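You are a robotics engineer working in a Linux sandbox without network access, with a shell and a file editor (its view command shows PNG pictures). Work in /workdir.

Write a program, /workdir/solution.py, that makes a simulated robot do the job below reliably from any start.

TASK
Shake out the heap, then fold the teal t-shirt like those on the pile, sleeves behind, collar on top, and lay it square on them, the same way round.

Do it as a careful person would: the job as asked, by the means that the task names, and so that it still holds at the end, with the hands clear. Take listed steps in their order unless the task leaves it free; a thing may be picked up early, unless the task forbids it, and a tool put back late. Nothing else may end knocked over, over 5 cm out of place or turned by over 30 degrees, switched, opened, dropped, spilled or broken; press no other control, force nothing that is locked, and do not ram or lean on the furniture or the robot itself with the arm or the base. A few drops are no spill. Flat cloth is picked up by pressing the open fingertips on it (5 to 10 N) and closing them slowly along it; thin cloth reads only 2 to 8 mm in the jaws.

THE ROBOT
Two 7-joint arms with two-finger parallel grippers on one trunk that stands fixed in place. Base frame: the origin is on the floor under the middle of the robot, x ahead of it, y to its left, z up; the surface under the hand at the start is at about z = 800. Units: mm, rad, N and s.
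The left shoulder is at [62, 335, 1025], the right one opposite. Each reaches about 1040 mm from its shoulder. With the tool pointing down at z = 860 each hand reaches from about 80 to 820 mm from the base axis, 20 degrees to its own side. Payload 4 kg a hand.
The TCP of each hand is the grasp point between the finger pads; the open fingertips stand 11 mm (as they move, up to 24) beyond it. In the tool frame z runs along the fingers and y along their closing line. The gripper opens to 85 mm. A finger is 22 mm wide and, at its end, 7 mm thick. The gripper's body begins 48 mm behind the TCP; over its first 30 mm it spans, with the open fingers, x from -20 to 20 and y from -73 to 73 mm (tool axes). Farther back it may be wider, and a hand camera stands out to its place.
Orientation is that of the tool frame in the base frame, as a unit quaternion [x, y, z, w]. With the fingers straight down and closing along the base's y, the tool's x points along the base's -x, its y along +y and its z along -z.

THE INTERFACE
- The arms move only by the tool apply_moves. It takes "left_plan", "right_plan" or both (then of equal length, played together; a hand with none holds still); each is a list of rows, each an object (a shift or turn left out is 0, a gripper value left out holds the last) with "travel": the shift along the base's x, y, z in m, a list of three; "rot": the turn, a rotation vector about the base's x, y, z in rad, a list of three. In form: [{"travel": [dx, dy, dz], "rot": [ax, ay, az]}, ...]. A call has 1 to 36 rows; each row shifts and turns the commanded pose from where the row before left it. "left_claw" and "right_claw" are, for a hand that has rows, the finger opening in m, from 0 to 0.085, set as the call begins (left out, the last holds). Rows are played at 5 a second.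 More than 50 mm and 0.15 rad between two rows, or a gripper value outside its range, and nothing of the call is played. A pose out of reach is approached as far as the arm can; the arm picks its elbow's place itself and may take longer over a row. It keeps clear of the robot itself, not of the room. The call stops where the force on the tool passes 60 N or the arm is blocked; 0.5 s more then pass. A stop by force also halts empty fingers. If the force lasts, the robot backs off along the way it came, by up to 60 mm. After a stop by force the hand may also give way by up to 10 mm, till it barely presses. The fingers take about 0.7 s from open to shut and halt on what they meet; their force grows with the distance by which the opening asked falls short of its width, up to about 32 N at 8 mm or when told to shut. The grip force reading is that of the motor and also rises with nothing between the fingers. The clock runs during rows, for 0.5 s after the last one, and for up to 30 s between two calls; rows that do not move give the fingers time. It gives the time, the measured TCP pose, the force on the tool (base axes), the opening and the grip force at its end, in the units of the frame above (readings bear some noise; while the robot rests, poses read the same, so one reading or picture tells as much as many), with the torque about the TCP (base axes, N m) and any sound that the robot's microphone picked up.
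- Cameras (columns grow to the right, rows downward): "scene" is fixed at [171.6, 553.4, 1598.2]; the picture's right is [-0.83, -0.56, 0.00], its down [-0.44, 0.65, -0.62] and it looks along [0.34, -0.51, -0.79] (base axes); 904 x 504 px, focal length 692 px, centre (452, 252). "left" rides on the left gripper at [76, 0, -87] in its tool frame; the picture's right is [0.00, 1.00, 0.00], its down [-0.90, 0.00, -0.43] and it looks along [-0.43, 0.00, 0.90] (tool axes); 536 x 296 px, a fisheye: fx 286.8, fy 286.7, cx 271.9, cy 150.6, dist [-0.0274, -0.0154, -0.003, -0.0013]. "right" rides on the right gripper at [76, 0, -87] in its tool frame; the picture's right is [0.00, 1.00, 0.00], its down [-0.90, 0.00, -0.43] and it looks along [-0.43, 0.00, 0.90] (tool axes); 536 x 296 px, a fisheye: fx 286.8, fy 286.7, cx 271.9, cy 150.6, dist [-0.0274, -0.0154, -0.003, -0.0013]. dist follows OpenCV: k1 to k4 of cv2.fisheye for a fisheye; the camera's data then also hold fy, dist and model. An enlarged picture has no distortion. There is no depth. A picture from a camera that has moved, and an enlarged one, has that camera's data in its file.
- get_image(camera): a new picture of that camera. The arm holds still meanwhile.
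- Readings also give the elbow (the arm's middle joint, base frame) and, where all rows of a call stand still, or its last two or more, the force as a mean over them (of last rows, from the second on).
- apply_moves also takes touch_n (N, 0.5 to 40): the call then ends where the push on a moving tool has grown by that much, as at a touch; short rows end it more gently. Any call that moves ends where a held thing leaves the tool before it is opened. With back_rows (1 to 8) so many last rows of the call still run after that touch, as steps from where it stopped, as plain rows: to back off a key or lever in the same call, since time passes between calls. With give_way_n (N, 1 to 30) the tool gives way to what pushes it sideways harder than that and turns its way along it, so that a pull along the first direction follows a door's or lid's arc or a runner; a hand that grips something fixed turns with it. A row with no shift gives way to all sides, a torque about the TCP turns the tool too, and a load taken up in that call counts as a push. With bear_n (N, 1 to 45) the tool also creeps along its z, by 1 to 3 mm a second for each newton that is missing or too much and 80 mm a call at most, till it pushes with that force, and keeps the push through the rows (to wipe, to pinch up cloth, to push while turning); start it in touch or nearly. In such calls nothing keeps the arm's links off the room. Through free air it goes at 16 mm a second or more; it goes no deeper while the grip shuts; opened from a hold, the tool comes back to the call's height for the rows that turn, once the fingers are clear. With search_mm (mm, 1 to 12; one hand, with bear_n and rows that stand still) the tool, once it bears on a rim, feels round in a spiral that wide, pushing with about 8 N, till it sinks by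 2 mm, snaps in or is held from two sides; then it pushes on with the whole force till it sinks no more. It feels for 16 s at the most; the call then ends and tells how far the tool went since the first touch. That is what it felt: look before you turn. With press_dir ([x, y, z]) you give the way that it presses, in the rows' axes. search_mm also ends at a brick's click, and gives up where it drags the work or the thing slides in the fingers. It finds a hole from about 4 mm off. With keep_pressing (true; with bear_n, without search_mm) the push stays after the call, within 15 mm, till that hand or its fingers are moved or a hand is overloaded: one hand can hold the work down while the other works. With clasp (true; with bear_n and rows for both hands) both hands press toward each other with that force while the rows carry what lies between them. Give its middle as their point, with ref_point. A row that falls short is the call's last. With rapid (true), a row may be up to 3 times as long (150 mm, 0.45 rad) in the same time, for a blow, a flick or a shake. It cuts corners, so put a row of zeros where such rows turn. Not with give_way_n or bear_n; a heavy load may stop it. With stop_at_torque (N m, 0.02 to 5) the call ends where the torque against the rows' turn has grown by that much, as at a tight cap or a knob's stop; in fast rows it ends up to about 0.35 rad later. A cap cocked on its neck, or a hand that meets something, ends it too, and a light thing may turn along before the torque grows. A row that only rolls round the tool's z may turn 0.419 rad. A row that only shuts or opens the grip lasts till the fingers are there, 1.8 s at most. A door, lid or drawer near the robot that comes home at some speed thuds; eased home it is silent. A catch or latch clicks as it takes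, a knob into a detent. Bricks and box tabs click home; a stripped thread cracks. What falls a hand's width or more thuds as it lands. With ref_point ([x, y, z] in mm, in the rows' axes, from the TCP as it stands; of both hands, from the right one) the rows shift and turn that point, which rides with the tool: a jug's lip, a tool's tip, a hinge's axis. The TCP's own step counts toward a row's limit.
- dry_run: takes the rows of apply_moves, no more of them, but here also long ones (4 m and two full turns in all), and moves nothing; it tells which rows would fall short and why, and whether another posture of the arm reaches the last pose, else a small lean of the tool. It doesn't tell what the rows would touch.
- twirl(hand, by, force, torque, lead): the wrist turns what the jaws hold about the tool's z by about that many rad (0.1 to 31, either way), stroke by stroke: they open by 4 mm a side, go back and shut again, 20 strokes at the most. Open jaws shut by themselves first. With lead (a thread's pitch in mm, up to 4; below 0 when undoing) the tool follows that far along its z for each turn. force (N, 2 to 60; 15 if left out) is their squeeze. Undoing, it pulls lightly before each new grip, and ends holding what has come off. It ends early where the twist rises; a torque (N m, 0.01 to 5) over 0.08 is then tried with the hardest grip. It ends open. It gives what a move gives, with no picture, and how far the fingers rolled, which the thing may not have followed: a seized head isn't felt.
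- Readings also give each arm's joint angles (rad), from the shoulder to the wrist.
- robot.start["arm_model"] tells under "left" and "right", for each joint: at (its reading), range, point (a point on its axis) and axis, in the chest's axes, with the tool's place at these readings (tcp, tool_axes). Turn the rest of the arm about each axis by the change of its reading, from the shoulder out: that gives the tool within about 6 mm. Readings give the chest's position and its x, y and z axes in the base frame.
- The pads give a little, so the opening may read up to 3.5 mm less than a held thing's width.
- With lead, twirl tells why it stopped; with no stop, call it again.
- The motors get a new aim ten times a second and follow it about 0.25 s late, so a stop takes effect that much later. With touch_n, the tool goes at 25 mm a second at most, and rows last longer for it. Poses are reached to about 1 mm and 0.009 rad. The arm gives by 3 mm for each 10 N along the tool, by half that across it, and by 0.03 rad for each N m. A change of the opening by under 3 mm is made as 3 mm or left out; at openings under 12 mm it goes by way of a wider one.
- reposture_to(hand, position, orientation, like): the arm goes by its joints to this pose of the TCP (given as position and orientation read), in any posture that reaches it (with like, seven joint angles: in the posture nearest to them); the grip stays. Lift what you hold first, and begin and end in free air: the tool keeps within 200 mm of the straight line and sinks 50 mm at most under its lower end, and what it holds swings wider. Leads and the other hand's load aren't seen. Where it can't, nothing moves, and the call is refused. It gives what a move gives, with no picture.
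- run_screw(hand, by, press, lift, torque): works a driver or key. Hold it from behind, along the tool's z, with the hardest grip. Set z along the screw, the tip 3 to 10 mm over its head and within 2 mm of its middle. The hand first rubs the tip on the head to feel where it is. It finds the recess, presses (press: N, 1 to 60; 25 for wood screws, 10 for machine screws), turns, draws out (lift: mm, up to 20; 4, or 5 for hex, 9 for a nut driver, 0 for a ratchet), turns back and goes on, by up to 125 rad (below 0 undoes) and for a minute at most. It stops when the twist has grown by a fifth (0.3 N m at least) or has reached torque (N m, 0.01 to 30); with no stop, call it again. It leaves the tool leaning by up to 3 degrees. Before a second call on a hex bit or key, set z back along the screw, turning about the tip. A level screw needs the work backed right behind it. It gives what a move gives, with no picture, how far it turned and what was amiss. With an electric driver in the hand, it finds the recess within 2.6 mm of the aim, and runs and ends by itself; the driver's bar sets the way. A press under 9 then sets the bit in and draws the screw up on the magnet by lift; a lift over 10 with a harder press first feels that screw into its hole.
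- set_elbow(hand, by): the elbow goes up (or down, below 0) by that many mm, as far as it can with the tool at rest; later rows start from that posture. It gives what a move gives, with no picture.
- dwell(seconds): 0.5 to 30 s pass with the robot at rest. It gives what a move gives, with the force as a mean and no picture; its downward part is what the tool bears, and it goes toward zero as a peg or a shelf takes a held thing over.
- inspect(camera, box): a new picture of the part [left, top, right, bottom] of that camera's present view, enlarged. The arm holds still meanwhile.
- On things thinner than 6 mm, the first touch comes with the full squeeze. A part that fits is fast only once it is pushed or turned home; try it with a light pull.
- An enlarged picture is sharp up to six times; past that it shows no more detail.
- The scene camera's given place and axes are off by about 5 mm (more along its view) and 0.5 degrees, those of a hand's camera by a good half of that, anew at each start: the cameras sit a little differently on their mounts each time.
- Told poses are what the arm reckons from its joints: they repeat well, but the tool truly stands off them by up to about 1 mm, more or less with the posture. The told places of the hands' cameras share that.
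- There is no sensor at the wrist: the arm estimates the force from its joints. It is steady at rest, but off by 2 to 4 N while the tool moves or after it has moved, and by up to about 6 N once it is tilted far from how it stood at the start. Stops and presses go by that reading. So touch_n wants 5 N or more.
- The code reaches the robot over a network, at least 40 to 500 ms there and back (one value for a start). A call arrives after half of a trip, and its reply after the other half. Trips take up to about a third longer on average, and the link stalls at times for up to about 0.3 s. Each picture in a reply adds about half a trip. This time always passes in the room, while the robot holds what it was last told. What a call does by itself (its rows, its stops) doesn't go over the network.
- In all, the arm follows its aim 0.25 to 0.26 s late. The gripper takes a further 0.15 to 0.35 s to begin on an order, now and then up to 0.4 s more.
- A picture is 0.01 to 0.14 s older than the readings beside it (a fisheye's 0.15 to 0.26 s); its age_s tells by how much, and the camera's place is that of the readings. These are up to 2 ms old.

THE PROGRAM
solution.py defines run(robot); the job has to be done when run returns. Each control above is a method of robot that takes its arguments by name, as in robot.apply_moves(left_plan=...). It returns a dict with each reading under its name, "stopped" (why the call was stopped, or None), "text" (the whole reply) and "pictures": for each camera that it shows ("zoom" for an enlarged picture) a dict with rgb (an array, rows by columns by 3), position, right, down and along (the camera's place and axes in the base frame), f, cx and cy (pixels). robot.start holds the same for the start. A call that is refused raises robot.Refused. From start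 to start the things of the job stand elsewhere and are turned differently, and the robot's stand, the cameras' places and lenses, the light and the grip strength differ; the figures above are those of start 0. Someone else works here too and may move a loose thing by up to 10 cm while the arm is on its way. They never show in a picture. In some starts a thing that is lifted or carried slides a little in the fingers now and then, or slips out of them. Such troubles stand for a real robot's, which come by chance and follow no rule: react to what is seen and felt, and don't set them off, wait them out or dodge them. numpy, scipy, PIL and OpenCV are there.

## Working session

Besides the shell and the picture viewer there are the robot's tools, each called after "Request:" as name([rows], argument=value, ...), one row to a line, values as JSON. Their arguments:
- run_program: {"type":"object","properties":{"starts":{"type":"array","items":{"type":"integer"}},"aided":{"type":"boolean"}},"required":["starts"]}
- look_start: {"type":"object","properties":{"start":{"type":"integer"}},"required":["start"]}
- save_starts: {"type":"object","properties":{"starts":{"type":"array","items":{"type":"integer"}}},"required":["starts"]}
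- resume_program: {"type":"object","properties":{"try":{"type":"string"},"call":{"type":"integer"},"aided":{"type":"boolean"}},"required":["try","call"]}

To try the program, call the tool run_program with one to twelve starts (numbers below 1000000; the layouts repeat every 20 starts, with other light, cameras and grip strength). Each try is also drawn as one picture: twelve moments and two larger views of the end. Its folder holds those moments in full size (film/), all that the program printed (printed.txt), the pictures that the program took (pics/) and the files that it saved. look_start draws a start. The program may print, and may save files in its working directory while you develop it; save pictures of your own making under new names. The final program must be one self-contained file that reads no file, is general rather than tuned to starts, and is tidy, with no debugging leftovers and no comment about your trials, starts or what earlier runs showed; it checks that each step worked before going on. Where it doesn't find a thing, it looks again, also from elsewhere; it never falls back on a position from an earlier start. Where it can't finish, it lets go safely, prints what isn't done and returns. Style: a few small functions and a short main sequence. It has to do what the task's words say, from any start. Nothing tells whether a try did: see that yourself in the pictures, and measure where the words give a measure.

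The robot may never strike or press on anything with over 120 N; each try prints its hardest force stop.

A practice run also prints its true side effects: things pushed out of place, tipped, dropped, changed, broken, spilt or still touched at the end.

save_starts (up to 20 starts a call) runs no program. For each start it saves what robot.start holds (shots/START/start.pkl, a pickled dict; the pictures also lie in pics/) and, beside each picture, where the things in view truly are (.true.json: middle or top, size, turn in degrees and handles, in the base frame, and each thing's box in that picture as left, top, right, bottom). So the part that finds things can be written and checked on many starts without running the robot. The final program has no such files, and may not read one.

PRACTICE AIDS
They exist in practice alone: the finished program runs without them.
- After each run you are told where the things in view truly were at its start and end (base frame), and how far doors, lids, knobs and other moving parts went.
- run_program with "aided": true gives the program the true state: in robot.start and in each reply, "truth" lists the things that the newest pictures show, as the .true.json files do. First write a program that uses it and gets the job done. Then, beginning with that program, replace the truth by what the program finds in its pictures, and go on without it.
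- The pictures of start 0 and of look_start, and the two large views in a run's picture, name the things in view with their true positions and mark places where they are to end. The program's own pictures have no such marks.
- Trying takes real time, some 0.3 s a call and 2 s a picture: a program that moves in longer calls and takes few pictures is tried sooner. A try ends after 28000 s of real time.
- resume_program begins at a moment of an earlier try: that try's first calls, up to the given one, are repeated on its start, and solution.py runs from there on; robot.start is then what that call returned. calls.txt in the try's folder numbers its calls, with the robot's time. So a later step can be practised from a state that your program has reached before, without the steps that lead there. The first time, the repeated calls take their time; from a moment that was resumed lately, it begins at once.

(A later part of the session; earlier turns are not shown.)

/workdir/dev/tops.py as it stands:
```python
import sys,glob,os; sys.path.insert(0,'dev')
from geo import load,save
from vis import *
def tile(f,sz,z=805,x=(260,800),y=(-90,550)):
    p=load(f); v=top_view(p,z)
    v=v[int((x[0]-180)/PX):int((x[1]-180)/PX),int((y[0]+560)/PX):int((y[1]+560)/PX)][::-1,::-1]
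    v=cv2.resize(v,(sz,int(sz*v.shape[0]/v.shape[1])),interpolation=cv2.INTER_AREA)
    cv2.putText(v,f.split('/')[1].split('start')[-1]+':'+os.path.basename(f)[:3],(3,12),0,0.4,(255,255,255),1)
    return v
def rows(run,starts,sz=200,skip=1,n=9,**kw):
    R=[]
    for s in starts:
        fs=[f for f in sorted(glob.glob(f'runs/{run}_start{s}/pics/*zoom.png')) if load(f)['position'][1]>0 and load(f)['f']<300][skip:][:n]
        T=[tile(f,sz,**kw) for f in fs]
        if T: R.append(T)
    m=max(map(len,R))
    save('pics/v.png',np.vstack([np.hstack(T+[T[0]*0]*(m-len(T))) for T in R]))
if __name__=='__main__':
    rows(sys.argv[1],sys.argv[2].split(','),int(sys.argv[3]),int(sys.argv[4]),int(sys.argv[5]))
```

View /workdir/pics/v.png

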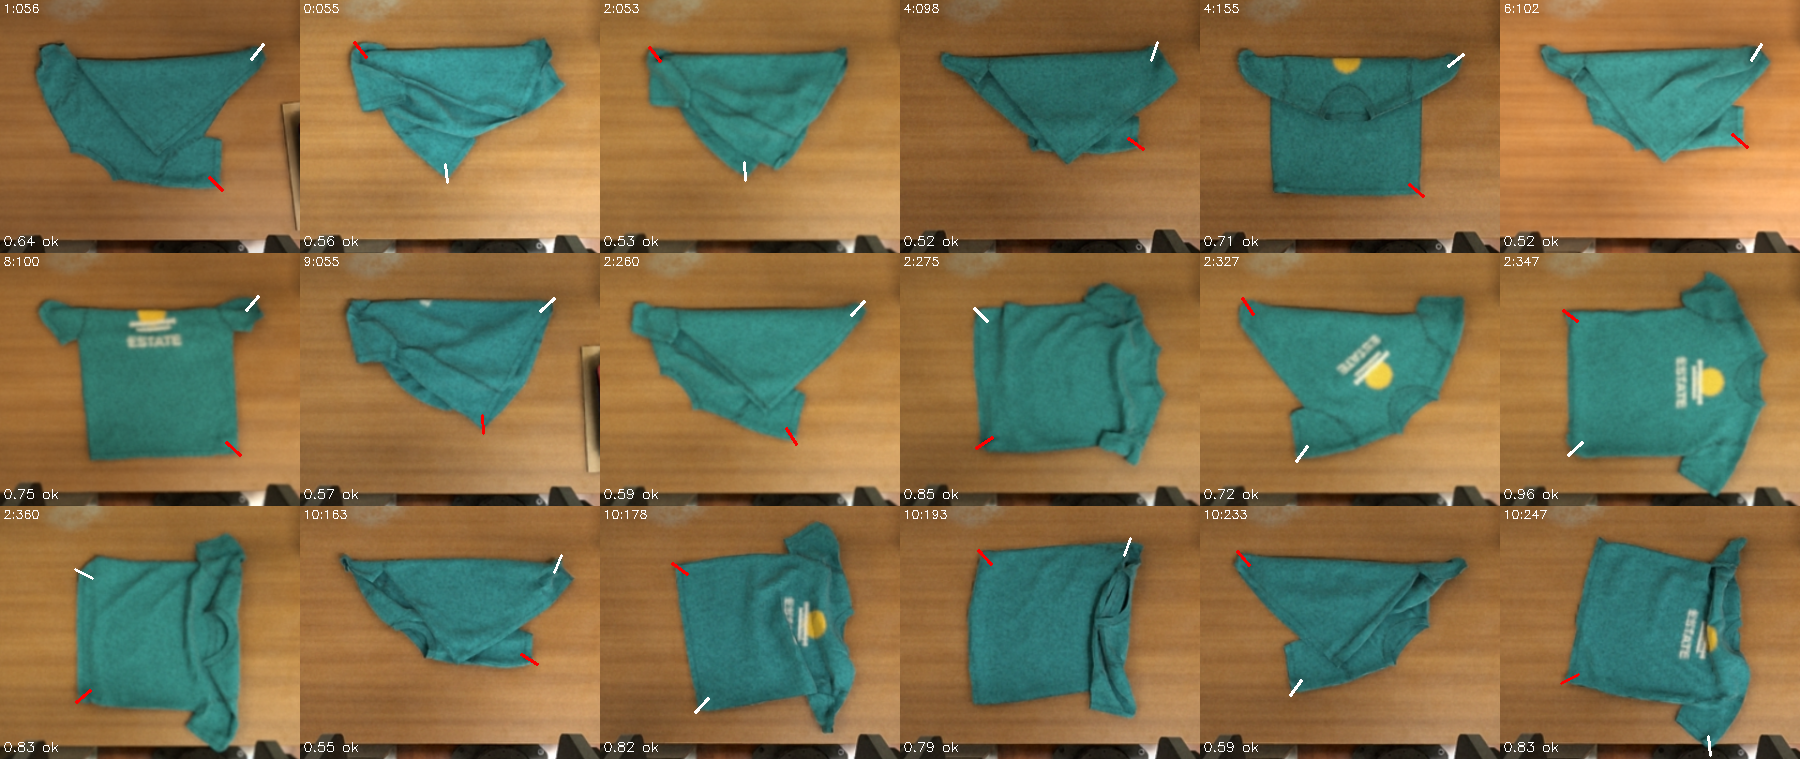

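Request:
run_program(starts=[1,0,2,3,4,5,11,6,13,7,8,14], aided=true)

```text
start 1: the program ran to its end; ended at 402 s after 169 calls; force stops 0; side effects: none; picture: runs/010_start1/film.png
truly, at the start (base frame, mm): teal t-shirt middle [484.0, 141.0, 832.0], its own corners (two of the hem, then the upper outer ends) [[563.0, 146.0, 801.0], [491.0, 137.0, 801.0], [435.0, 239.0, 801.0], [539.0, 64.0, 801.0]], the middle of its top edge [400.0, 163.0, 805.0], 20% lying open; folded red t-shirt middle [455.0, -168.0, 837.0], turned -83.0 degrees; folded blue t-shirt middle [459.0, -168.0, 816.0], turned -84.0 degrees; shirt board middle [455.0, -171.0, 803.0], turned -83.0 degrees
truly, at the end (base frame, mm): teal t-shirt middle [422.0, -98.0, 841.0], its own corners (two of the hem, then the upper outer ends) [[483.0, -80.0, 886.0], [503.0, -229.0, 870.0], [397.0, -31.0, 819.0], [427.0, -55.0, 818.0]], the middle of its top edge [484.0, -30.0, 805.0], 32% lying open; folded red t-shirt middle [455.0, -168.0, 837.0], turned -83.0 degrees; folded blue t-shirt middle [459.0, -168.0, 816.0], turned -84.0 degrees; shirt board middle [455.0, -171.0, 803.0], turned -83.0 degrees

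start 0: the program ran to its end; ended at 404 s after 170 calls; force stops 0; side effects: sample tee is still touched; picture: runs/010_start0/film.png
truly, at the start (base frame, mm): teal t-shirt middle [490.0, 159.0, 832.0], its own corners (two of the hem, then the upper outer ends) [[411.0, 155.0, 801.0], [483.0, 163.0, 801.0], [539.0, 61.0, 801.0], [435.0, 236.0, 801.0]], the middle of its top edge [574.0, 137.0, 805.0], 21% lying open; folded red t-shirt middle [442.0, -258.0, 837.0], turned -91.0 degrees; folded blue t-shirt middle [443.0, -264.0, 816.0], turned -92.0 degrees; shirt board middle [442.0, -261.0, 803.0], turned -92.0 degrees
truly, at the end (base frame, mm): teal t-shirt middle [490.0, 223.0, 819.0], its own corners (two of the hem, then the upper outer ends) [[448.0, 227.0, 805.0], [485.0, 70.0, 802.0], [521.0, 122.0, 801.0], [488.0, 469.0, 851.0]], the middle of its top edge [502.0, 224.0, 840.0], 35% lying open; folded red t-shirt middle [442.0, -258.0, 837.0], turned -91.0 degrees; folded blue t-shirt middle [443.0, -264.0, 816.0], turned -92.0 degrees; shirt board middle [442.0, -261.0, 803.0], turned -92.0 degrees

start 2: the program ran to its end; ended at 400 s after 182 calls; force stops 0; side effects: sample tee is still touched; picture: runs/010_start2/film.png
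truly, at the start (base frame, mm): teal t-shirt middle [490.0, 159.0, 832.0], its own corners (two of the hem, then the upper outer ends) [[411.0, 155.0, 801.0], [483.0, 163.0, 801.0], [539.0, 61.0, 801.0], [435.0, 236.0, 801.0]], the middle of its top edge [574.0, 137.0, 805.0], 21% lying open; folded red t-shirt middle [468.0, -242.0, 837.0], turned -93.0 degrees; folded blue t-shirt middle [469.0, -249.0, 816.0], turned -94.0 degrees; shirt board middle [468.0, -245.0, 803.0], turned -94.0 degrees
truly, at the end (base frame, mm): teal t-shirt middle [631.0, 231.0, 807.0], its own corners (two of the hem, then the upper outer ends) [[519.0, 264.0, 812.0], [702.0, 483.0, 819.0], [446.0, 349.0, 801.0], [702.0, -22.0, 816.0]], the middle of its top edge [540.0, 105.0, 802.0], 60% lying open; filing crate middle [767.0, -330.0, 860.0], turned -90.0 degrees; folded red t-shirt middle [468.0, -242.0, 837.0], turned -93.0 degrees; shirt board middle [468.0, -245.0, 803.0], turned -94.0 degrees; folded blue t-shirt middle [469.0, -249.0, 816.0], turned -94.0 degrees

start 3: the program ran to its end; ended at 401 s after 176 calls; force stops 0; side effects: sample tee is still touched; picture: runs/010_start3/film.png
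truly, at the start (base frame, mm): teal t-shirt middle [484.0, 141.0, 832.0], its own corners (two of the hem, then the upper outer ends) [[563.0, 145.0, 801.0], [491.0, 137.0, 801.0], [435.0, 239.0, 801.0], [539.0, 64.0, 801.0]], the middle of its top edge [400.0, 163.0, 805.0], 20% lying open; folded red t-shirt middle [458.0, -216.0, 837.0], turned -93.0 degrees; folded blue t-shirt middle [459.0, -223.0, 816.0], turned -94.0 degrees; shirt board middle [458.0, -218.0, 803.0], turned -93.0 degrees
truly, at the end (base frame, mm): teal t-shirt middle [491.0, 282.0, 817.0], its own corners (two of the hem, then the upper outer ends) [[418.0, 193.0, 804.0], [461.0, 23.0, 802.0], [482.0, 236.0, 801.0], [429.0, 443.0, 801.0]], the middle of its top edge [492.0, 395.0, 802.0], 43% lying open; folded red t-shirt middle [458.0, -216.0, 837.0], turned -93.0 degrees; shirt board middle [458.0, -218.0, 803.0], turned -93.0 degrees; folded blue t-shirt middle [459.0, -223.0, 816.0], turned -94.0 degrees

start 4: the program ran to its end; ended at 405 s after 188 calls; force stops 0; side effects: none; picture: runs/010_start4/film.png
truly, at the start (base frame, mm): teal t-shirt middle [490.0, 159.0, 832.0], its own corners (two of the hem, then the upper outer ends) [[411.0, 155.0, 801.0], [483.0, 163.0, 801.0], [539.0, 61.0, 801.0], [435.0, 236.0, 801.0]], the middle of its top edge [574.0, 137.0, 805.0], 21% lying open; folded red t-shirt middle [461.0, -307.0, 837.0], turned -96.0 degrees; folded blue t-shirt middle [462.0, -317.0, 816.0], turned -97.0 degrees; shirt board middle [461.0, -310.0, 803.0], turned -97.0 degrees
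truly, at the end (base frame, mm): teal t-shirt middle [624.0, 228.0, 807.0], its own corners (two of the hem, then the upper outer ends) [[440.0, 81.0, 802.0], [426.0, 384.0, 803.0], [702.0, 471.0, 815.0], [686.0, -7.0, 818.0]], the middle of its top edge [635.0, 240.0, 806.0], 72% lying open

start 5: the program ran to its end; ended at 401 s after 185 calls; force stops 0; side effects: none; picture: runs/010_start5/film.png
truly, at the start (base frame, mm): teal t-shirt middle [484.0, 141.0, 832.0], its own corners (two of the hem, then the upper outer ends) [[563.0, 146.0, 801.0], [491.0, 137.0, 801.0], [435.0, 239.0, 801.0], [539.0, 64.0, 801.0]], the middle of its top edge [400.0, 163.0, 805.0], 20% lying open; folded red t-shirt middle [450.0, -218.0, 837.0], turned -92.0 degrees; folded blue t-shirt middle [451.0, -225.0, 816.0], turned -93.0 degrees; shirt board middle [450.0, -221.0, 803.0], turned -93.0 degrees
truly, at the end (base frame, mm): teal t-shirt middle [649.0, 238.0, 806.0], its own corners (two of the hem, then the upper outer ends) [[514.0, 213.0, 827.0], [684.0, -14.0, 810.0], [522.0, 86.0, 801.0], [701.0, 497.0, 816.0]], the middle of its top edge [551.0, 341.0, 805.0], 54% lying open; folded red t-shirt middle [450.0, -218.0, 837.0], turned -92.0 degrees; folded blue t-shirt middle [451.0, -225.0, 816.0], turned -93.0 degrees; shirt board middle [450.0, -221.0, 803.0], turned -93.0 degrees

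start 11: the program ran to its end; ended at 400 s after 196 calls; force stops 0; side effects: sample tee is still touched; picture: runs/010_start11/film.png
truly, at the start (base frame, mm): teal t-shirt middle [484.0, 141.0, 832.0], its own corners (two of the hem, then the upper outer ends) [[563.0, 146.0, 801.0], [491.0, 137.0, 801.0], [435.0, 239.0, 801.0], [539.0, 64.0, 801.0]], the middle of its top edge [400.0, 163.0, 805.0], 20% lying open; folded red t-shirt middle [455.0, -318.0, 837.0], turned -81.0 degrees; folded blue t-shirt middle [459.0, -316.0, 816.0], turned -82.0 degrees; shirt board middle [456.0, -320.0, 803.0], turned -82.0 degrees
truly, at the end (base frame, mm): teal t-shirt middle [429.0, 204.0, 1231.0], its own corners (two of the hem, then the upper outer ends) [[442.0, 434.0, 1234.0], [426.0, 358.0, 1120.0], [400.0, 92.0, 1113.0], [448.0, 147.0, 1168.0]], the middle of its top edge [430.0, -8.0, 1319.0], 27% lying open

start 6: the program ran to its end; ended at 402 s after 160 calls; force stops 0; side effects: sample tee is still touched; picture: runs/010_start6/film.png
truly, at the start (base frame, mm): teal t-shirt middle [490.0, 159.0, 832.0], its own corners (two of the hem, then the upper outer ends) [[411.0, 155.0, 801.0], [483.0, 163.0, 801.0], [539.0, 61.0, 801.0], [435.0, 236.0, 801.0]], the middle of its top edge [574.0, 137.0, 805.0], 21% lying open; folded red t-shirt middle [465.0, -302.0, 837.0], turned -92.0 degrees; folded blue t-shirt middle [466.0, -309.0, 816.0], turned -93.0 degrees; shirt board middle [465.0, -305.0, 803.0], turned -93.0 degrees
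truly, at the end (base frame, mm): teal t-shirt middle [469.0, 253.0, 810.0], its own corners (two of the hem, then the upper outer ends) [[541.0, 213.0, 801.0], [432.0, 391.0, 801.0], [578.0, 426.0, 820.0], [446.0, -7.0, 818.0]], the middle of its top edge [425.0, 249.0, 811.0], 43% lying open; folded red t-shirt middle [465.0, -302.0, 837.0], turned -92.0 degrees; folded blue t-shirt middle [466.0, -309.0, 816.0], turned -93.0 degrees; shirt board middle [465.0, -305.0, 803.0], turned -93.0 degrees; filing crate middle [767.0, -330.0, 860.0], turned -90.0 degrees

start 13: the program ran to its end; ended at 403 s after 186 calls; force stops 0; side effects: none; picture: runs/010_start13/film.png
truly, at the start (base frame, mm): teal t-shirt middle [484.0, 141.0, 832.0], its own corners (two of the hem, then the upper outer ends) [[563.0, 145.0, 801.0], [491.0, 137.0, 801.0], [435.0, 239.0, 801.0], [539.0, 64.0, 801.0]], the middle of its top edge [400.0, 163.0, 805.0], 20% lying open; folded red t-shirt middle [481.0, -282.0, 837.0], turned -90.0 degrees; folded blue t-shirt middle [483.0, -287.0, 816.0], turned -91.0 degrees; shirt board middle [481.0, -285.0, 803.0], turned -90.0 degrees
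truly, at the end (base frame, mm): teal t-shirt middle [515.0, 198.0, 807.0], its own corners (two of the hem, then the upper outer ends) [[482.0, 411.0, 830.0], [577.0, 408.0, 818.0], [473.0, 106.0, 818.0], [537.0, 100.0, 829.0]], the middle of its top edge [498.0, 2.0, 802.0], 54% lying open

start 7: the program ran to its end; ended at 401 s after 152 calls; force stops 0; side effects: none; picture: runs/010_start7/film.png
truly, at the start (base frame, mm): teal t-shirt middle [490.0, 159.0, 832.0], its own corners (two of the hem, then the upper outer ends) [[411.0, 155.0, 801.0], [483.0, 163.0, 801.0], [539.0, 61.0, 801.0], [435.0, 236.0, 801.0]], the middle of its top edge [574.0, 137.0, 805.0], 21% lying open; folded red t-shirt middle [456.0, -209.0, 837.0], turned -90.0 degrees; folded blue t-shirt middle [458.0, -215.0, 816.0], turned -92.0 degrees; shirt board middle [456.0, -212.0, 803.0], turned -91.0 degrees
truly, at the end (base frame, mm): teal t-shirt middle [690.0, 180.0, 807.0], its own corners (two of the hem, then the upper outer ends) [[564.0, 174.0, 812.0], [795.0, 31.0, 802.0], [511.0, 69.0, 803.0], [788.0, 427.0, 809.0]], the middle of its top edge [598.0, 309.0, 803.0], 55% lying open; filing crate middle [767.0, -330.0, 860.0], turned -90.0 degrees; folded red t-shirt middle [456.0, -209.0, 837.0], turned -90.0 degrees; folded blue t-shirt middle [458.0, -215.0, 816.0], turned -92.0 degrees; shirt board middle [456.0, -212.0, 803.0], turned -91.0 degrees

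start 8: the program ran to its end; ended at 402 s after 159 calls; force stops 0; side effects: sample tee is still touched; picture: runs/010_start8/film.png
truly, at the start (base frame, mm): teal t-shirt middle [490.0, 159.0, 832.0], its own corners (two of the hem, then the upper outer ends) [[411.0, 155.0, 801.0], [483.0, 163.0, 801.0], [539.0, 61.0, 801.0], [435.0, 236.0, 801.0]], the middle of its top edge [574.0, 137.0, 805.0], 21% lying open; folded red t-shirt middle [471.0, -251.0, 837.0], turned -90.0 degrees; folded blue t-shirt middle [473.0, -257.0, 816.0], turned -92.0 degrees; shirt board middle [472.0, -254.0, 803.0], turned -91.0 degrees
truly, at the end (base frame, mm): teal t-shirt middle [434.0, -191.0, 845.0], its own corners (two of the hem, then the upper outer ends) [[503.0, -208.0, 863.0], [514.0, -298.0, 875.0], [459.0, -114.0, 827.0], [432.0, -133.0, 823.0]], the middle of its top edge [464.0, -138.0, 802.0], 31% lying open; folded red t-shirt middle [471.0, -251.0, 837.0], turned -90.0 degrees; folded blue t-shirt middle [473.0, -257.0, 816.0], turned -92.0 degrees; shirt board middle [472.0, -254.0, 803.0], turned -91.0 degrees; filing crate middle [767.0, -330.0, 860.0], turned -90.0 degrees; duster middle [438.0, -631.0, 803.0], its own corners [[273.0, -461.0, 801.0], [271.0, -785.0, 802.0], [594.0, -793.0, 804.0], [595.0, -470.0, 803.0]], 100% lying open

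start 14: the program ran to its end; ended at 402 s after 171 calls; force stops 0; side effects: none; picture: runs/010_start14/film.png
truly, at the start (base frame, mm): teal t-shirt middle [484.0, 141.0, 832.0], its own corners (two of the hem, then the upper outer ends) [[563.0, 145.0, 801.0], [491.0, 137.0, 801.0], [435.0, 239.0, 801.0], [539.0, 64.0, 801.0]], the middle of its top edge [400.0, 163.0, 805.0], 20% lying open; folded red t-shirt middle [460.0, -229.0, 837.0], turned -81.0 degrees; folded blue t-shirt middle [465.0, -227.0, 816.0], turned -83.0 degrees; shirt board middle [461.0, -231.0, 803.0], turned -82.0 degrees
truly, at the end (base frame, mm): teal t-shirt middle [504.0, 194.0, 806.0], its own corners (two of the hem, then the upper outer ends) [[393.0, 406.0, 805.0], [607.0, 401.0, 814.0], [483.0, 110.0, 818.0], [291.0, 90.0, 807.0]], the middle of its top edge [531.0, -3.0, 802.0], 73% lying open; folded red t-shirt middle [460.0, -229.0, 837.0], turned -81.0 degrees; folded blue t-shirt middle [465.0, -227.0, 816.0], turned -83.0 degrees; shirt board middle [461.0, -231.0, 803.0], turned -82.0 degrees
```

```bash
cd /workdir && for s in 1 0 2 3 4 5; do echo "=== $s"; grep -v '^#\|^      q\|TRUTH' runs/010_start$s/log.txt | grep -v '^  \|Traceback' | cut -c1-160 | tail -n +2; done
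```

```text
=== 1
FIT 28096 False 0.202 [395. 124. 190.]
OP shake_out
SPAN 188 2.9
SPAN 425 3.1
SPAN 439 2.9
STRETCH 440 474 [0.0, -2.5, 0.1] [-0.3, 2.7, 0.1]
FIT 87556 False 0.618 [565. 276. 140.]
OP corners [[447.0, 122.0], [719.0, -31.0]]
CORNERS 1.9 2.9
STRETCH 309 372 [0.6, -3.3, -0.3] [-0.3, 2.8, 0.2]
FIT 128948 True 0.903 [555. 357. 105.]
OP corners [[328.0, 299.0], [525.0, 32.0]]
CORNERS 2.4 1.9
STRETCH 325 384 [0.0, -3.1, -0.6] [-0.7, 4.4, 0.0]
FIT 114776 False 0.812 [567. 354. 105.]
OP corners [[785.0, 100.0], [509.0, 39.0]]
TROUBLE the left hand fell short
FIT 114736 False 0.811 [567. 353. 105.]
OP corners [[785.0, 100.0], [509.0, 39.0]]
CORNERS 1.9 1.7
STRETCH 283 328 [-0.3, -2.5, -1.1] [-0.4, 3.8, -0.7]
FIT 136940 False 0.914 [440. 233. 176.]
OP spread
SHOULDERS 3.6 2.4
FIT 136848 False 0.951 [521.  85. 270.]
FOLD 1 [94 94] [239.  82.] 2.9 2.4
EDGE [529.  85. 268.] [97. 92.] [211. 158.]
FOLD -1 [92. 97.] [208.  76.] 2.9 2.9
EDGE [517.  81. 269.] [97. 96.] [97. 96.]
HEM 432 [358. 365.] 3.6 2.9
PILE [ 452. -163.] 7.5 840 [218. 183.]
EDGE [515.  98. 270.] [101.  99.]
PICK 3.6 2.9
BUNDLE 216 162 56
RuntimeError: time cap

=== 0
FIT 28936 False 0.207 [405. 140. 190.]
OP shake_out
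SPAN 207 3.7
SPAN 424 2.8
SPAN 451 2.5
STRETCH 451 511 [-1.9, -1.9, -0.7] [1.4, 2.9, -0.3]
FIT 89288 False 0.631 [576. 279. 138.]
OP corners [[449.0, 120.0], [723.0, -26.0]]
CORNERS 2.5 2.5
STRETCH 307 354 [-1.5, -2.2, 0.1] [2.5, 3.2, -0.5]
FIT 110832 True 0.773 [561. 313. 115.]
OP corners [[581.0, 96.0], [802.0, 93.0]]
CORNERS 2.5 2.5
STRETCH 217 279 [-1.1, -2.6, -0.1] [2.7, 3.9, 0.0]
FIT 88712 False 0.629 [516. 339. 154.]
OP shake_out
SPAN 459 2.5
SPAN 433 3.7
STRETCH 436 482 [-2.3, -4.1, -1.3] [0.8, 3.9, 0.5]
FIT 95916 False 0.668 [715. 198.   5.]
OP corners [[469.0, 34.0], [714.0, -1.0]]
CORNERS 2.8 2.5
STRETCH 244 301 [-1.4, -4.9, -1.1] [2.0, 3.6, 0.9]
FIT 101428 False 0.711 [594. 128. 263.]
OP corners [[356.0, 156.0], [761.0, 103.0]]
CORNERS 2.5 1.6
STRETCH 416 486 [-1.3, -5.1, -0.8] [1.3, 6.2, 0.5]
FIT 98792 False 0.691 [772. 188.  -3.]
OP shake_out
SPAN 432 2.5
RuntimeError: time cap

=== 2
FIT 28248 False 0.202 [402. 137. 190.]
OP shake_out
SPAN 218 2.4
SPAN 416 3.1
SPAN 426 3.7
STRETCH 427 474 [-0.6, -1.0, -0.6] [-0.6, 1.6, -0.9]
FIT 78448 False 0.552 [551. 298. 140.]
OP corners [[564.0, 421.0], [732.0, 24.0]]
CORNERS 3.1 3.7
STRETCH 428 487 [-0.5, -4.1, 0.0] [0.9, 4.8, -2.5]
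FIT 81820 False 0.583 [602. 131. 223.]
OP corners [[495.0, 153.0], [742.0, -21.0]]
CORNERS 2.4 3.1
STRETCH 299 369 [0.0, -2.2, 0.6] [0.1, 3.6, -1.7]
FIT 95832 True 0.67 [574. 130. 254.]
OP shake_out
SPAN 425 3.7
SPAN 426 2.7
STRETCH 429 489 [-0.3, -2.5, 0.6] [0.1, 5.5, -1.1]
FIT 89704 True 0.637 [566. 163. 223.]
OP corners [[711.0, 460.0], [437.0, 316.0]]
CORNERS 4.1 2.4
STRETCH 300 385 [0.5, -2.6, 0.0] [0.0, 5.0, -1.6]
FIT 109500 False 0.762 [570. 169. 251.]
OP corners [[763.0, 426.0], [383.0, 283.0]]
CORNERS 3.1 2.4
STRETCH 402 482 [-0.4, -3.4, 0.3] [-0.5, 3.3, -1.4]
FIT 81292 False 0.576 [619. 166. 213.]
OP shake_out
SPAN 461 3.1
SPAN 473 2.7
STRETCH 476 516 [-0.2, -1.8, -1.3] [0.9, 3.0, -3.0]
RuntimeError: time cap

=== 3
FIT 28004 False 0.201 [394. 128. 190.]
OP shake_out
SPAN 236 2.4
SPAN 462 4.0
SPAN 459 2.4
STRETCH 459 518 [0.3, -2.7, -1.2] [-0.6, 4.5, -3.0]
FIT 84640 False 0.596 [566. 283. 137.]
OP corners [[455.0, 118.0], [713.0, -22.0]]
CORNERS 2.4 2.4
STRETCH 287 329 [0.7, -3.4, -1.6] [0.8, 5.3, -3.4]
FIT 103712 True 0.696 [567. 165. 254.]
OP corners [[342.0, 206.0], [797.0, 84.0]]
CORNERS 2.8 3.2
STRETCH 470 510 [1.3, -2.8, -0.5] [1.0, 2.6, -2.3]
FIT 90128 False 0.627 [606. 282. 144.]
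OP shake_out
SPAN 452 3.6
SPAN 437 3.6
STRETCH 442 487 [0.8, -2.9, -0.7] [1.2, 5.2, -2.2]
FIT 89460 False 0.621 [559. 273. 142.]
OP corners [[462.0, 79.0], [721.0, -15.0]]
CORNERS 2.4 3.2
STRETCH 270 321 [0.1, -4.7, -1.0] [-1.0, 4.7, -2.8]
FIT 98252 True 0.679 [698. 217. 339.]
OP corners [[344.0, 200.0], [761.0, 107.0]]
CORNERS 2.4 3.2
STRETCH 428 481 [0.2, -3.7, -0.9] [0.8, 3.7, -1.3]
FIT 84068 False 0.583 [619. 136. 238.]
OP shake_out
SPAN 431 4.0
RuntimeError: time cap

=== 4
FIT 28312 False 0.203 [403. 141. 190.]
OP shake_out
SPAN 211 2.3
SPAN 422 2.3
SPAN 448 2.3
STRETCH 449 478 [0.9, 2.9, 0.6] [-0.5, -0.2, 0.1]
FIT 89168 False 0.629 [554. 304. 137.]
OP corners [[425.0, 138.0], [706.0, 5.0]]
CORNERS 2.7 2.7
STRETCH 307 351 [-1.9, -1.4, -2.1] [0.5, 1.3, -1.8]
FIT 99044 True 0.685 [710. 220. 342.]
OP corners [[367.0, 183.0], [758.0, 79.0]]
CORNERS 2.3 3.4
STRETCH 403 456 [0.6, 1.2, -1.5] [0.3, 1.1, -1.6]
FIT 87128 False 0.601 [605. 143. 242.]
OP shake_out
SPAN 417 3.4
SPAN 440 3.4
STRETCH 442 500 [-0.8, -1.6, -1.2] [-0.6, 2.9, 0.2]
FIT 74228 False 0.527 [561. 154. 223.]
OP corners [[487.0, 118.0], [706.0, -13.0]]
CORNERS 2.7 3.4
STRETCH 252 298 [1.4, 1.0, 0.3] [0.4, 0.3, -1.4]
FIT 101824 True 0.688 [692. 211. 340.]
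OP corners [[771.0, 380.0], [344.0, 192.0]]
CORNERS 2.3 2.7
STRETCH 470 501 [-0.6, 0.6, 0.9] [-1.6, 2.6, -1.4]
FIT 99796 False 0.703 [762. 225.   0.]
OP shake_out
SPAN 443 3.0
SPAN 446 2.7
STRETCH 450 489 [1.5, -0.8, 0.7] [-1.1, 3.9, -1.6]
FIT 104044 False 0.732 [703. 227.   0.]
OP corners [[713.0, 454.0], [432.0, 373.0]]
RuntimeError: time cap

=== 5
FIT 27468 False 0.197 [394. 130. 190.]
OP shake_out
SPAN 230 3.3
SPAN 441 3.3
SPAN 451 2.2
STRETCH 452 508 [-0.9, -4.2, -0.8] [-0.3, 3.5, 1.5]
FIT 89196 False 0.623 [560. 277. 142.]
OP corners [[452.0, 103.0], [722.0, -21.0]]
CORNERS 1.9 3.7
STRETCH 294 349 [1.3, -3.3, -0.7] [-0.7, 4.3, -1.0]
FIT 112772 True 0.785 [561. 326. 111.]
OP corners [[549.0, 100.0], [804.0, 117.0]]
CORNERS 3.7 3.0
STRETCH 252 292 [1.9, -3.1, -1.1] [-0.7, 1.1, -0.3]
FIT 107056 False 0.748 [512. 331. 164.]
OP shake_out
SPAN 459 3.3
SPAN 424 3.7
STRETCH 427 443 [0.1, 0.1, 0.5] [-1.4, 0.5, -0.1]
FIT 82792 False 0.576 [538. 141. 223.]
OP corners [[489.0, 50.0], [719.0, 14.0]]
CORNERS 2.2 3.7
STRETCH 229 283 [0.5, -1.1, -0.8] [0.0, 4.2, -0.2]
FIT 93596 True 0.655 [691. 210. 344.]
OP corners [[342.0, 182.0], [754.0, 103.0]]
CORNERS 2.2 3.0
STRETCH 423 483 [1.2, -2.8, 0.3] [-1.3, 2.7, -0.2]
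FIT 81468 False 0.563 [605. 150. 223.]
OP shake_out
SPAN 457 2.2
SPAN 453 3.0
STRETCH 457 507 [1.2, -2.7, 0.3] [-1.4, 3.3, -1.0]
RuntimeError: time cap
```

```bash
cd /workdir && python3 dev/tops.py 010 1,0,2,3,4,5 220 0 9
```

```text
(no output)
```

View /workdir/pics/v.png

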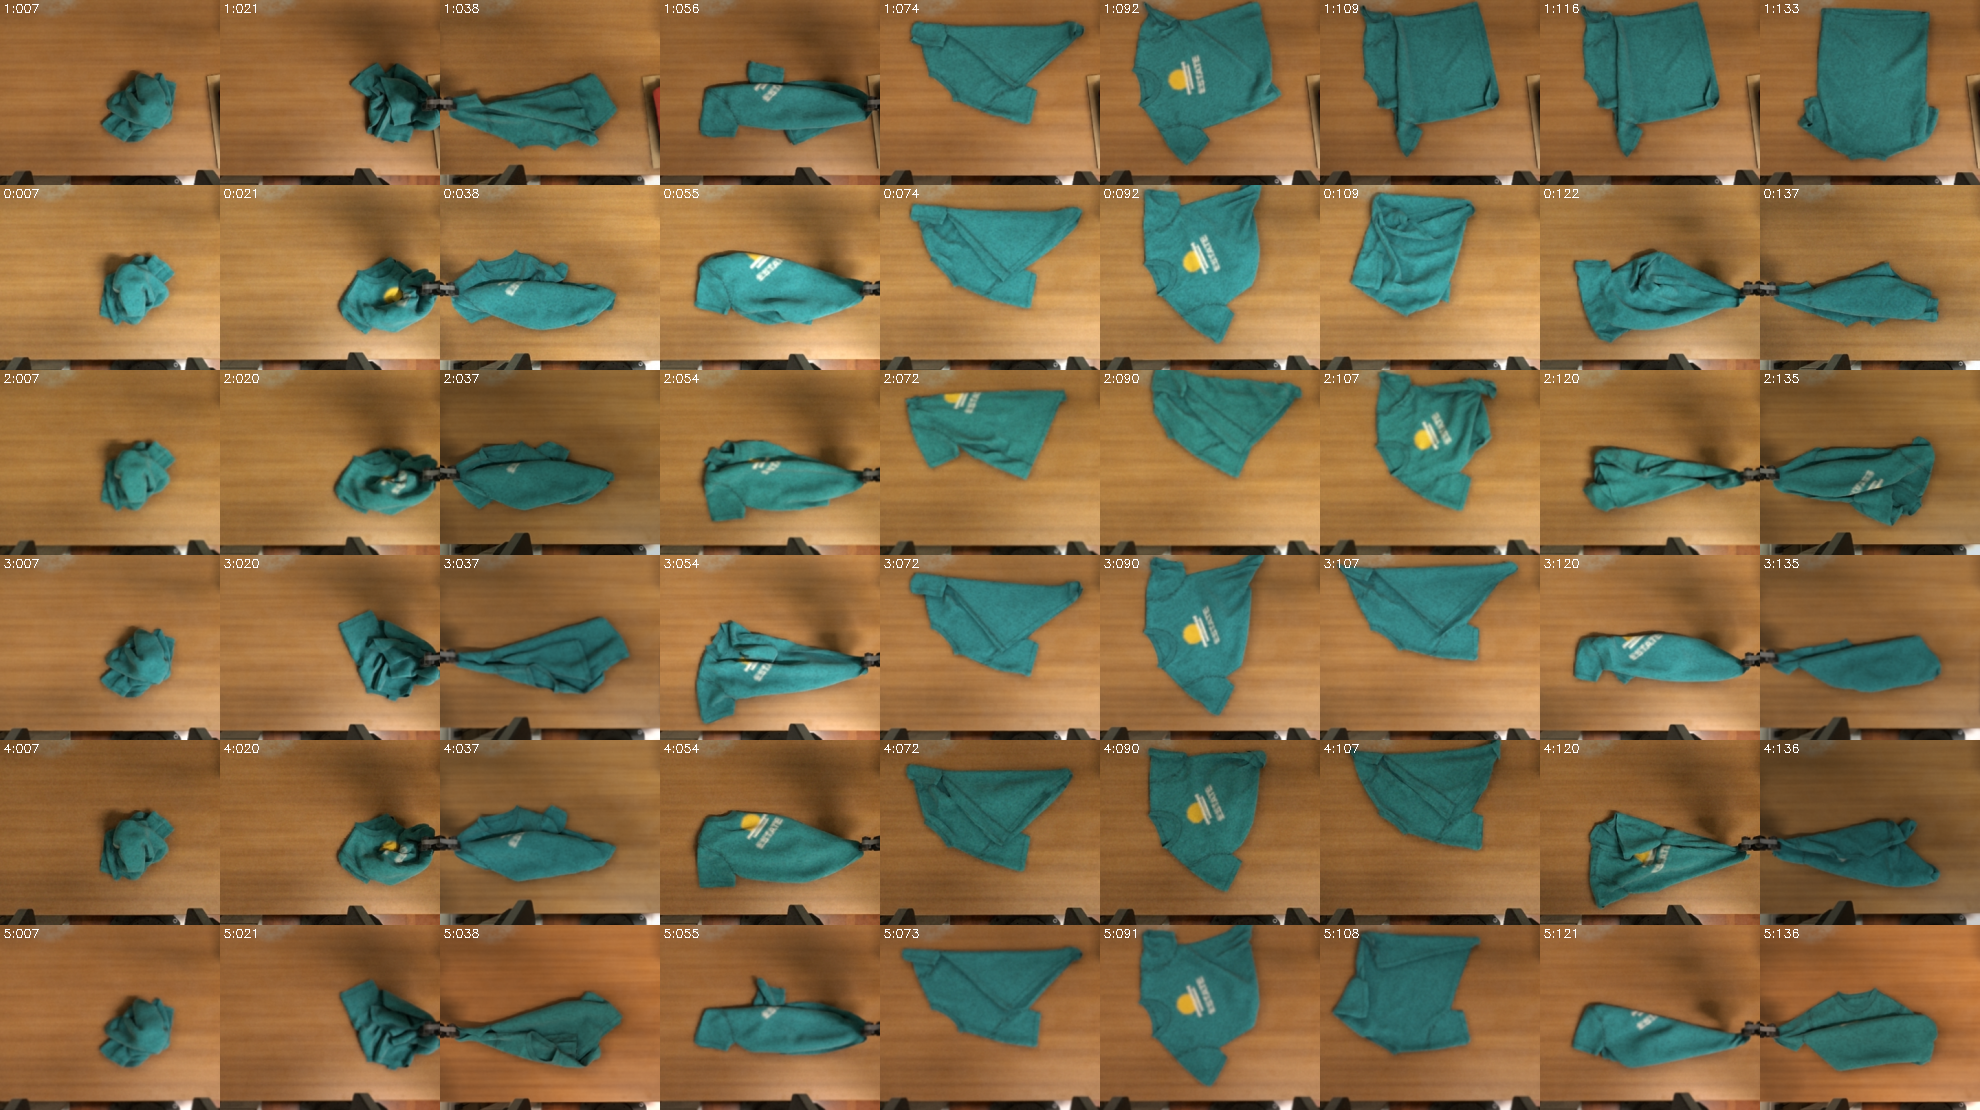

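```bash
cd /workdir && for s in 11 6 13 7 8 14; do echo "=== $s"; grep -v '^#\|^      q\|TRUTH\|STRETCH' runs/010_start$s/log.txt | grep -v '^  \|Traceback' | cut -c1-160 | tail -n +2; done
```

```text
=== 11
FIT 27412 False 0.197 [396. 128. 190.]
OP shake_out
SPAN 220 2.8
SPAN 470 2.8
SPAN 471 3.6
FIT 86424 False 0.601 [548. 284. 142.]
OP corners [[450.0, 113.0], [718.0, -1.0]]
CORNERS 2.4 3.6
FIT 105524 True 0.73 [562. 306. 112.]
OP corners [[776.0, 389.0], [340.0, 209.0]]
CORNERS 3.2 2.8
FIT 100660 False 0.707 [759. 225.  -2.]
OP shake_out
SPAN 451 2.8
SPAN 401 2.8
FIT 57124 False 0.401 [698.  77. 293.]
OP shake_out
SPAN 415 2.4
SPAN 436 2.4
FIT 84240 False 0.551 [532. 122. 228.]
OP corners [[717.0, -1.0], [533.0, -6.0]]
TROUBLE stopped in row 12 (left hand): the arm was blocked (arm near the other arm); the commanded pose is now the measured one
FIT 84208 False 0.55 [536. 124. 229.]
OP shake_out
SPAN 438 3.2
SPAN 442 2.8
RuntimeError: time cap

=== 6
FIT 28400 False 0.204 [407. 139. 190.]
OP shake_out
SPAN 211 3.1
SPAN 448 2.7
SPAN 455 2.7
FIT 86508 False 0.601 [560. 292. 142.]
OP corners [[460.0, 111.0], [719.0, 1.0]]
CORNERS 2.7 2.3
FIT 105536 True 0.716 [695. 213. 338.]
OP corners [[344.0, 219.0], [768.0, 83.0]]
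TROUBLE the right hand holds no cloth
FIT 104308 True 0.713 [689. 204. 336.]
OP shake_out
SPAN 448 2.3
SPAN 460 3.1
FIT 87012 False 0.604 [548. 275. 142.]
OP corners [[456.0, 103.0], [720.0, -9.0]]
CORNERS 2.3 2.1
FIT 106220 True 0.735 [557. 314. 112.]
OP corners [[778.0, 395.0], [340.0, 216.0]]
CORNERS 2.3 2.7
FIT 101044 False 0.712 [761. 258.   6.]
OP shake_out
SPAN 438 3.1
RuntimeError: time cap

=== 13
FIT 27504 False 0.198 [397. 130. 190.]
OP shake_out
SPAN 220 2.1
SPAN 455 2.9
SPAN 478 2.3
FIT 86740 False 0.604 [563. 283. 144.]
OP corners [[459.0, 117.0], [727.0, -6.0]]
CORNERS 2.3 2.3
FIT 110844 True 0.768 [561. 315. 110.]
OP corners [[778.0, 393.0], [342.0, 220.0]]
CORNERS 2.9 2.3
FIT 99844 False 0.707 [769. 254.   3.]
OP shake_out
SPAN 464 2.3
SPAN 456 2.3
FIT 101972 False 0.719 [713. 234.   1.]
OP corners [[430.0, 84.0], [722.0, 10.0]]
CORNERS 2.9 2.3
FIT 123796 True 0.869 [576. 122. 259.]
OP corners [[496.0, 449.0], [346.0, 169.0]]
CORNERS 2.9 2.3
FIT 141012 False 0.948 [543. 132. 250.]
OP spread
SHOULDERS 2.9 2.9
FIT 139520 False 0.97 [521.  92. 267.]
FOLD 1 [94 94] [245.  78.] 2.3 2.3
EDGE [530.  92. 267.] [ 96. 103.] [230. 151.]
FOLD -1 [93. 86.] [239.  90.] 2.9 2.3
EDGE [507.  93. 265.] [93. 94.] [93. 93.]
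RuntimeError: time cap

=== 7
FIT 28760 False 0.206 [403. 140. 190.]
OP shake_out
SPAN 203 2.7
SPAN 436 2.7
SPAN 463 2.3
FIT 90368 False 0.627 [558. 289. 140.]
OP corners [[439.0, 124.0], [724.0, -1.0]]
CORNERS 2.1 2.3
FIT 109580 True 0.759 [560. 315. 113.]
OP corners [[344.0, 219.0], [802.0, 99.0]]
CORNERS 2.3 2.7
TROUBLE the left hand fell short
FIT 64636 False 0.461 [504. 311.  58.]
OP shake_out
SPAN 467 2.3
SPAN 478 2.7
FIT 83764 False 0.585 [563. 274. 142.]
OP corners [[472.0, 93.0], [718.0, -1.0]]
CORNERS 2.1 4.0
FIT 95560 True 0.664 [700. 194. 343.]
OP corners [[355.0, 149.0], [775.0, 104.0]]
CORNERS 2.1 2.7
RuntimeError: time cap

=== 8
FIT 28744 False 0.206 [407. 134. 190.]
OP shake_out
SPAN 216 3.2
SPAN 426 3.6
SPAN 438 3.2
FIT 78020 False 0.548 [563. 315. 140.]
OP corners [[593.0, 444.0], [732.0, 10.0]]
CORNERS 4.4 2.4
FIT 92528 False 0.652 [598. 277. 137.]
OP corners [[465.0, 137.0], [740.0, -29.0]]
CORNERS 2.8 2.0
FIT 124456 True 0.86 [565. 333. 111.]
OP corners [[532.0, 37.0], [789.0, 82.0]]
CORNERS 2.4 2.8
FIT 128964 False 0.9 [454. 254. 177.]
OP spread
SHOULDERS 3.2 3.2
FIT 138676 False 0.943 [529.  84. 272.]
FOLD 1 [94 94] [139.  85.] 2.0 3.6
EDGE [540.  82. 271.] [108. 103.] [230. 158.]
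FOLD -1 [84. 86.] [247.  99.] 2.8 3.6
EDGE [561.  81. 278.] [93. 89.] [95. 90.]
HEM 437 [367. 372.] 3.6 4.4
PILE [ 465. -254.] 0.0 844 [216. 178.]
EDGE [554.  89. 277.] [97. 94.]
PICK 2.4 3.6
BUNDLE 219 154 51
RuntimeError: time cap

=== 14
FIT 27000 False 0.194 [391. 126. 190.]
OP shake_out
SPAN 194 2.4
SPAN 436 3.6
SPAN 446 2.8
FIT 86544 False 0.606 [551. 292. 140.]
OP corners [[443.0, 127.0], [716.0, 7.0]]
CORNERS 2.0 2.8
FIT 108584 True 0.764 [557. 304. 116.]
OP corners [[765.0, 386.0], [350.0, 196.0]]
CORNERS 3.6 2.4
FIT 95548 False 0.674 [753. 253.   1.]
OP shake_out
SPAN 449 2.8
SPAN 473 2.0
FIT 104488 True 0.728 [565. 296. 144.]
OP corners [[432.0, 105.0], [732.0, -16.0]]
CORNERS 2.4 2.8
FIT 122268 False 0.864 [557. 338. 109.]
OP corners [[794.0, 107.0], [519.0, 13.0]]
CORNERS 2.4 2.4
FIT 140608 False 0.971 [439. 237. 176.]
OP spread
SHOULDERS 2.4 2.4
FIT 134872 False 0.95 [521.  86. 269.]
FOLD 1 [94 94] [230.  76.] 2.8 3.6
RuntimeError: time cap
```

```bash
cd /workdir && python3 dev/tops.py 010 11,6,13,7,8,14 220 3 9 && cp pics/v.png pics/v1.png; ls runs/010_start1/pics | tail -30; grep -n 'lay_on_pile' runs/010_start1/log.txt | cut -c1-250
```

```text
109_zoom.json
109_zoom.png
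116_zoom.json
116_zoom.png
133_zoom.json
133_zoom.png
148_zoom.json
148_zoom.png
149_zoom.json
149_zoom.png
160_zoom.json
160_zoom.png
161_zoom.json
161_zoom.png
173_zoom.json
173_zoom.png
174_zoom.json
174_zoom.png
185_zoom.json
185_zoom.png
188_zoom.json
188_zoom.png
191_zoom.json
191_zoom.png
192_zoom.json
192_zoom.png
199_scene.json
199_scene.png
201_scene.json
201_scene.png
318:#158 t=373.8 w=3570 apply_m pinch<lay_on_pile L[443, 18, 824, 26, 0, 0] f[0, 0, 1] o44.4 R[596, 26, 819, 0, 0, 0] f[0, 0, 1] o43.9  
320:#159 t=376.5 w=3606 apply_m pinch<lay_on_pile L[444, 18, 810, 26, 0, 0] f[-2, 2, 6] o44.9 R[596, 26, 807, 0, 0, 0] f[-1, 0, 4] o44.4  
322:#160 t=378.7 w=3637 apply_m pinch<lay_on_pile L[444, 17, 811, 26, 0, 0] f[2, 1, 7] o3.6 R[597, 27, 807, 0, 0, 0] f[0, 0, 8] o2.9  
326:#161 t=382.7 w=3693 apply_m carry_pair<lay_on_pile L[398, 138, 1106, 22, -13, 0] f[0, 2, 0] o3.6 R[561, 146, 1103, 15, 15, 0] f[-1, 0, 0] o2.9  
328:#162 t=382.7 w=3699 get_ima debug_view<lay_on_pile L[398, 138, 1106, 22, -13, 0] f[0, 2, 0] o3.6 R[561, 146, 1103, 15, 15, 0] f[-1, 0, 0] o2.9  
330:#163 t=389.7 w=3786 apply_m carry_pair<lay_on_pile L[324, -99, 1060, 2, -3, -85] f[0, 1, 0] o3.6 R[346, -259, 1061, 0, 0, -85] f[-1, 0, -1] o2.9  
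332:#164 t=389.7 w=3789 get_ima debug_view<lay_on_pile L[324, -99, 1060, 2, -3, -85] f[0, 1, 0] o3.6 R[346, -259, 1061, 0, 0, -85] f[-1, 0, -1] o2.9  
334:#165 t=393.6 w=3862 apply_m carry_pair<lay_on_pile L[492, -78, 860, 3, -3, -86] f[-3, 1, 7] o3.6 R[514, -236, 858, 0, 0, -86] f[-2, -1, 5] o2.9  
336:#166 t=397.3 w=3932 apply_m lay_on_pile<fold_and_stack L[491, -78, 862, 3, -3, -86] f[0, 1, 1] o36.5 R[513, -238, 859, 0, 0, -86] f[0, -1, 0] o36.0  
338:#167 t=398.3 w=3946 apply_m let_go<lay_on_pile L[491, -78, 862, 3, -3, -86] f[0, 1, 1] o36.5 R[513, -238, 859, 0, 0, -86] f[0, -1, 0] o36.0  
340:#168 t=399.6 w=3962 apply_m let_go<lay_on_pile L[493, -76, 927, 3, -3, -86] f[0, 1, 0] o36.5 R[513, -237, 926, 0, 0, -86] f[0, 0, 0] o36.0  
```

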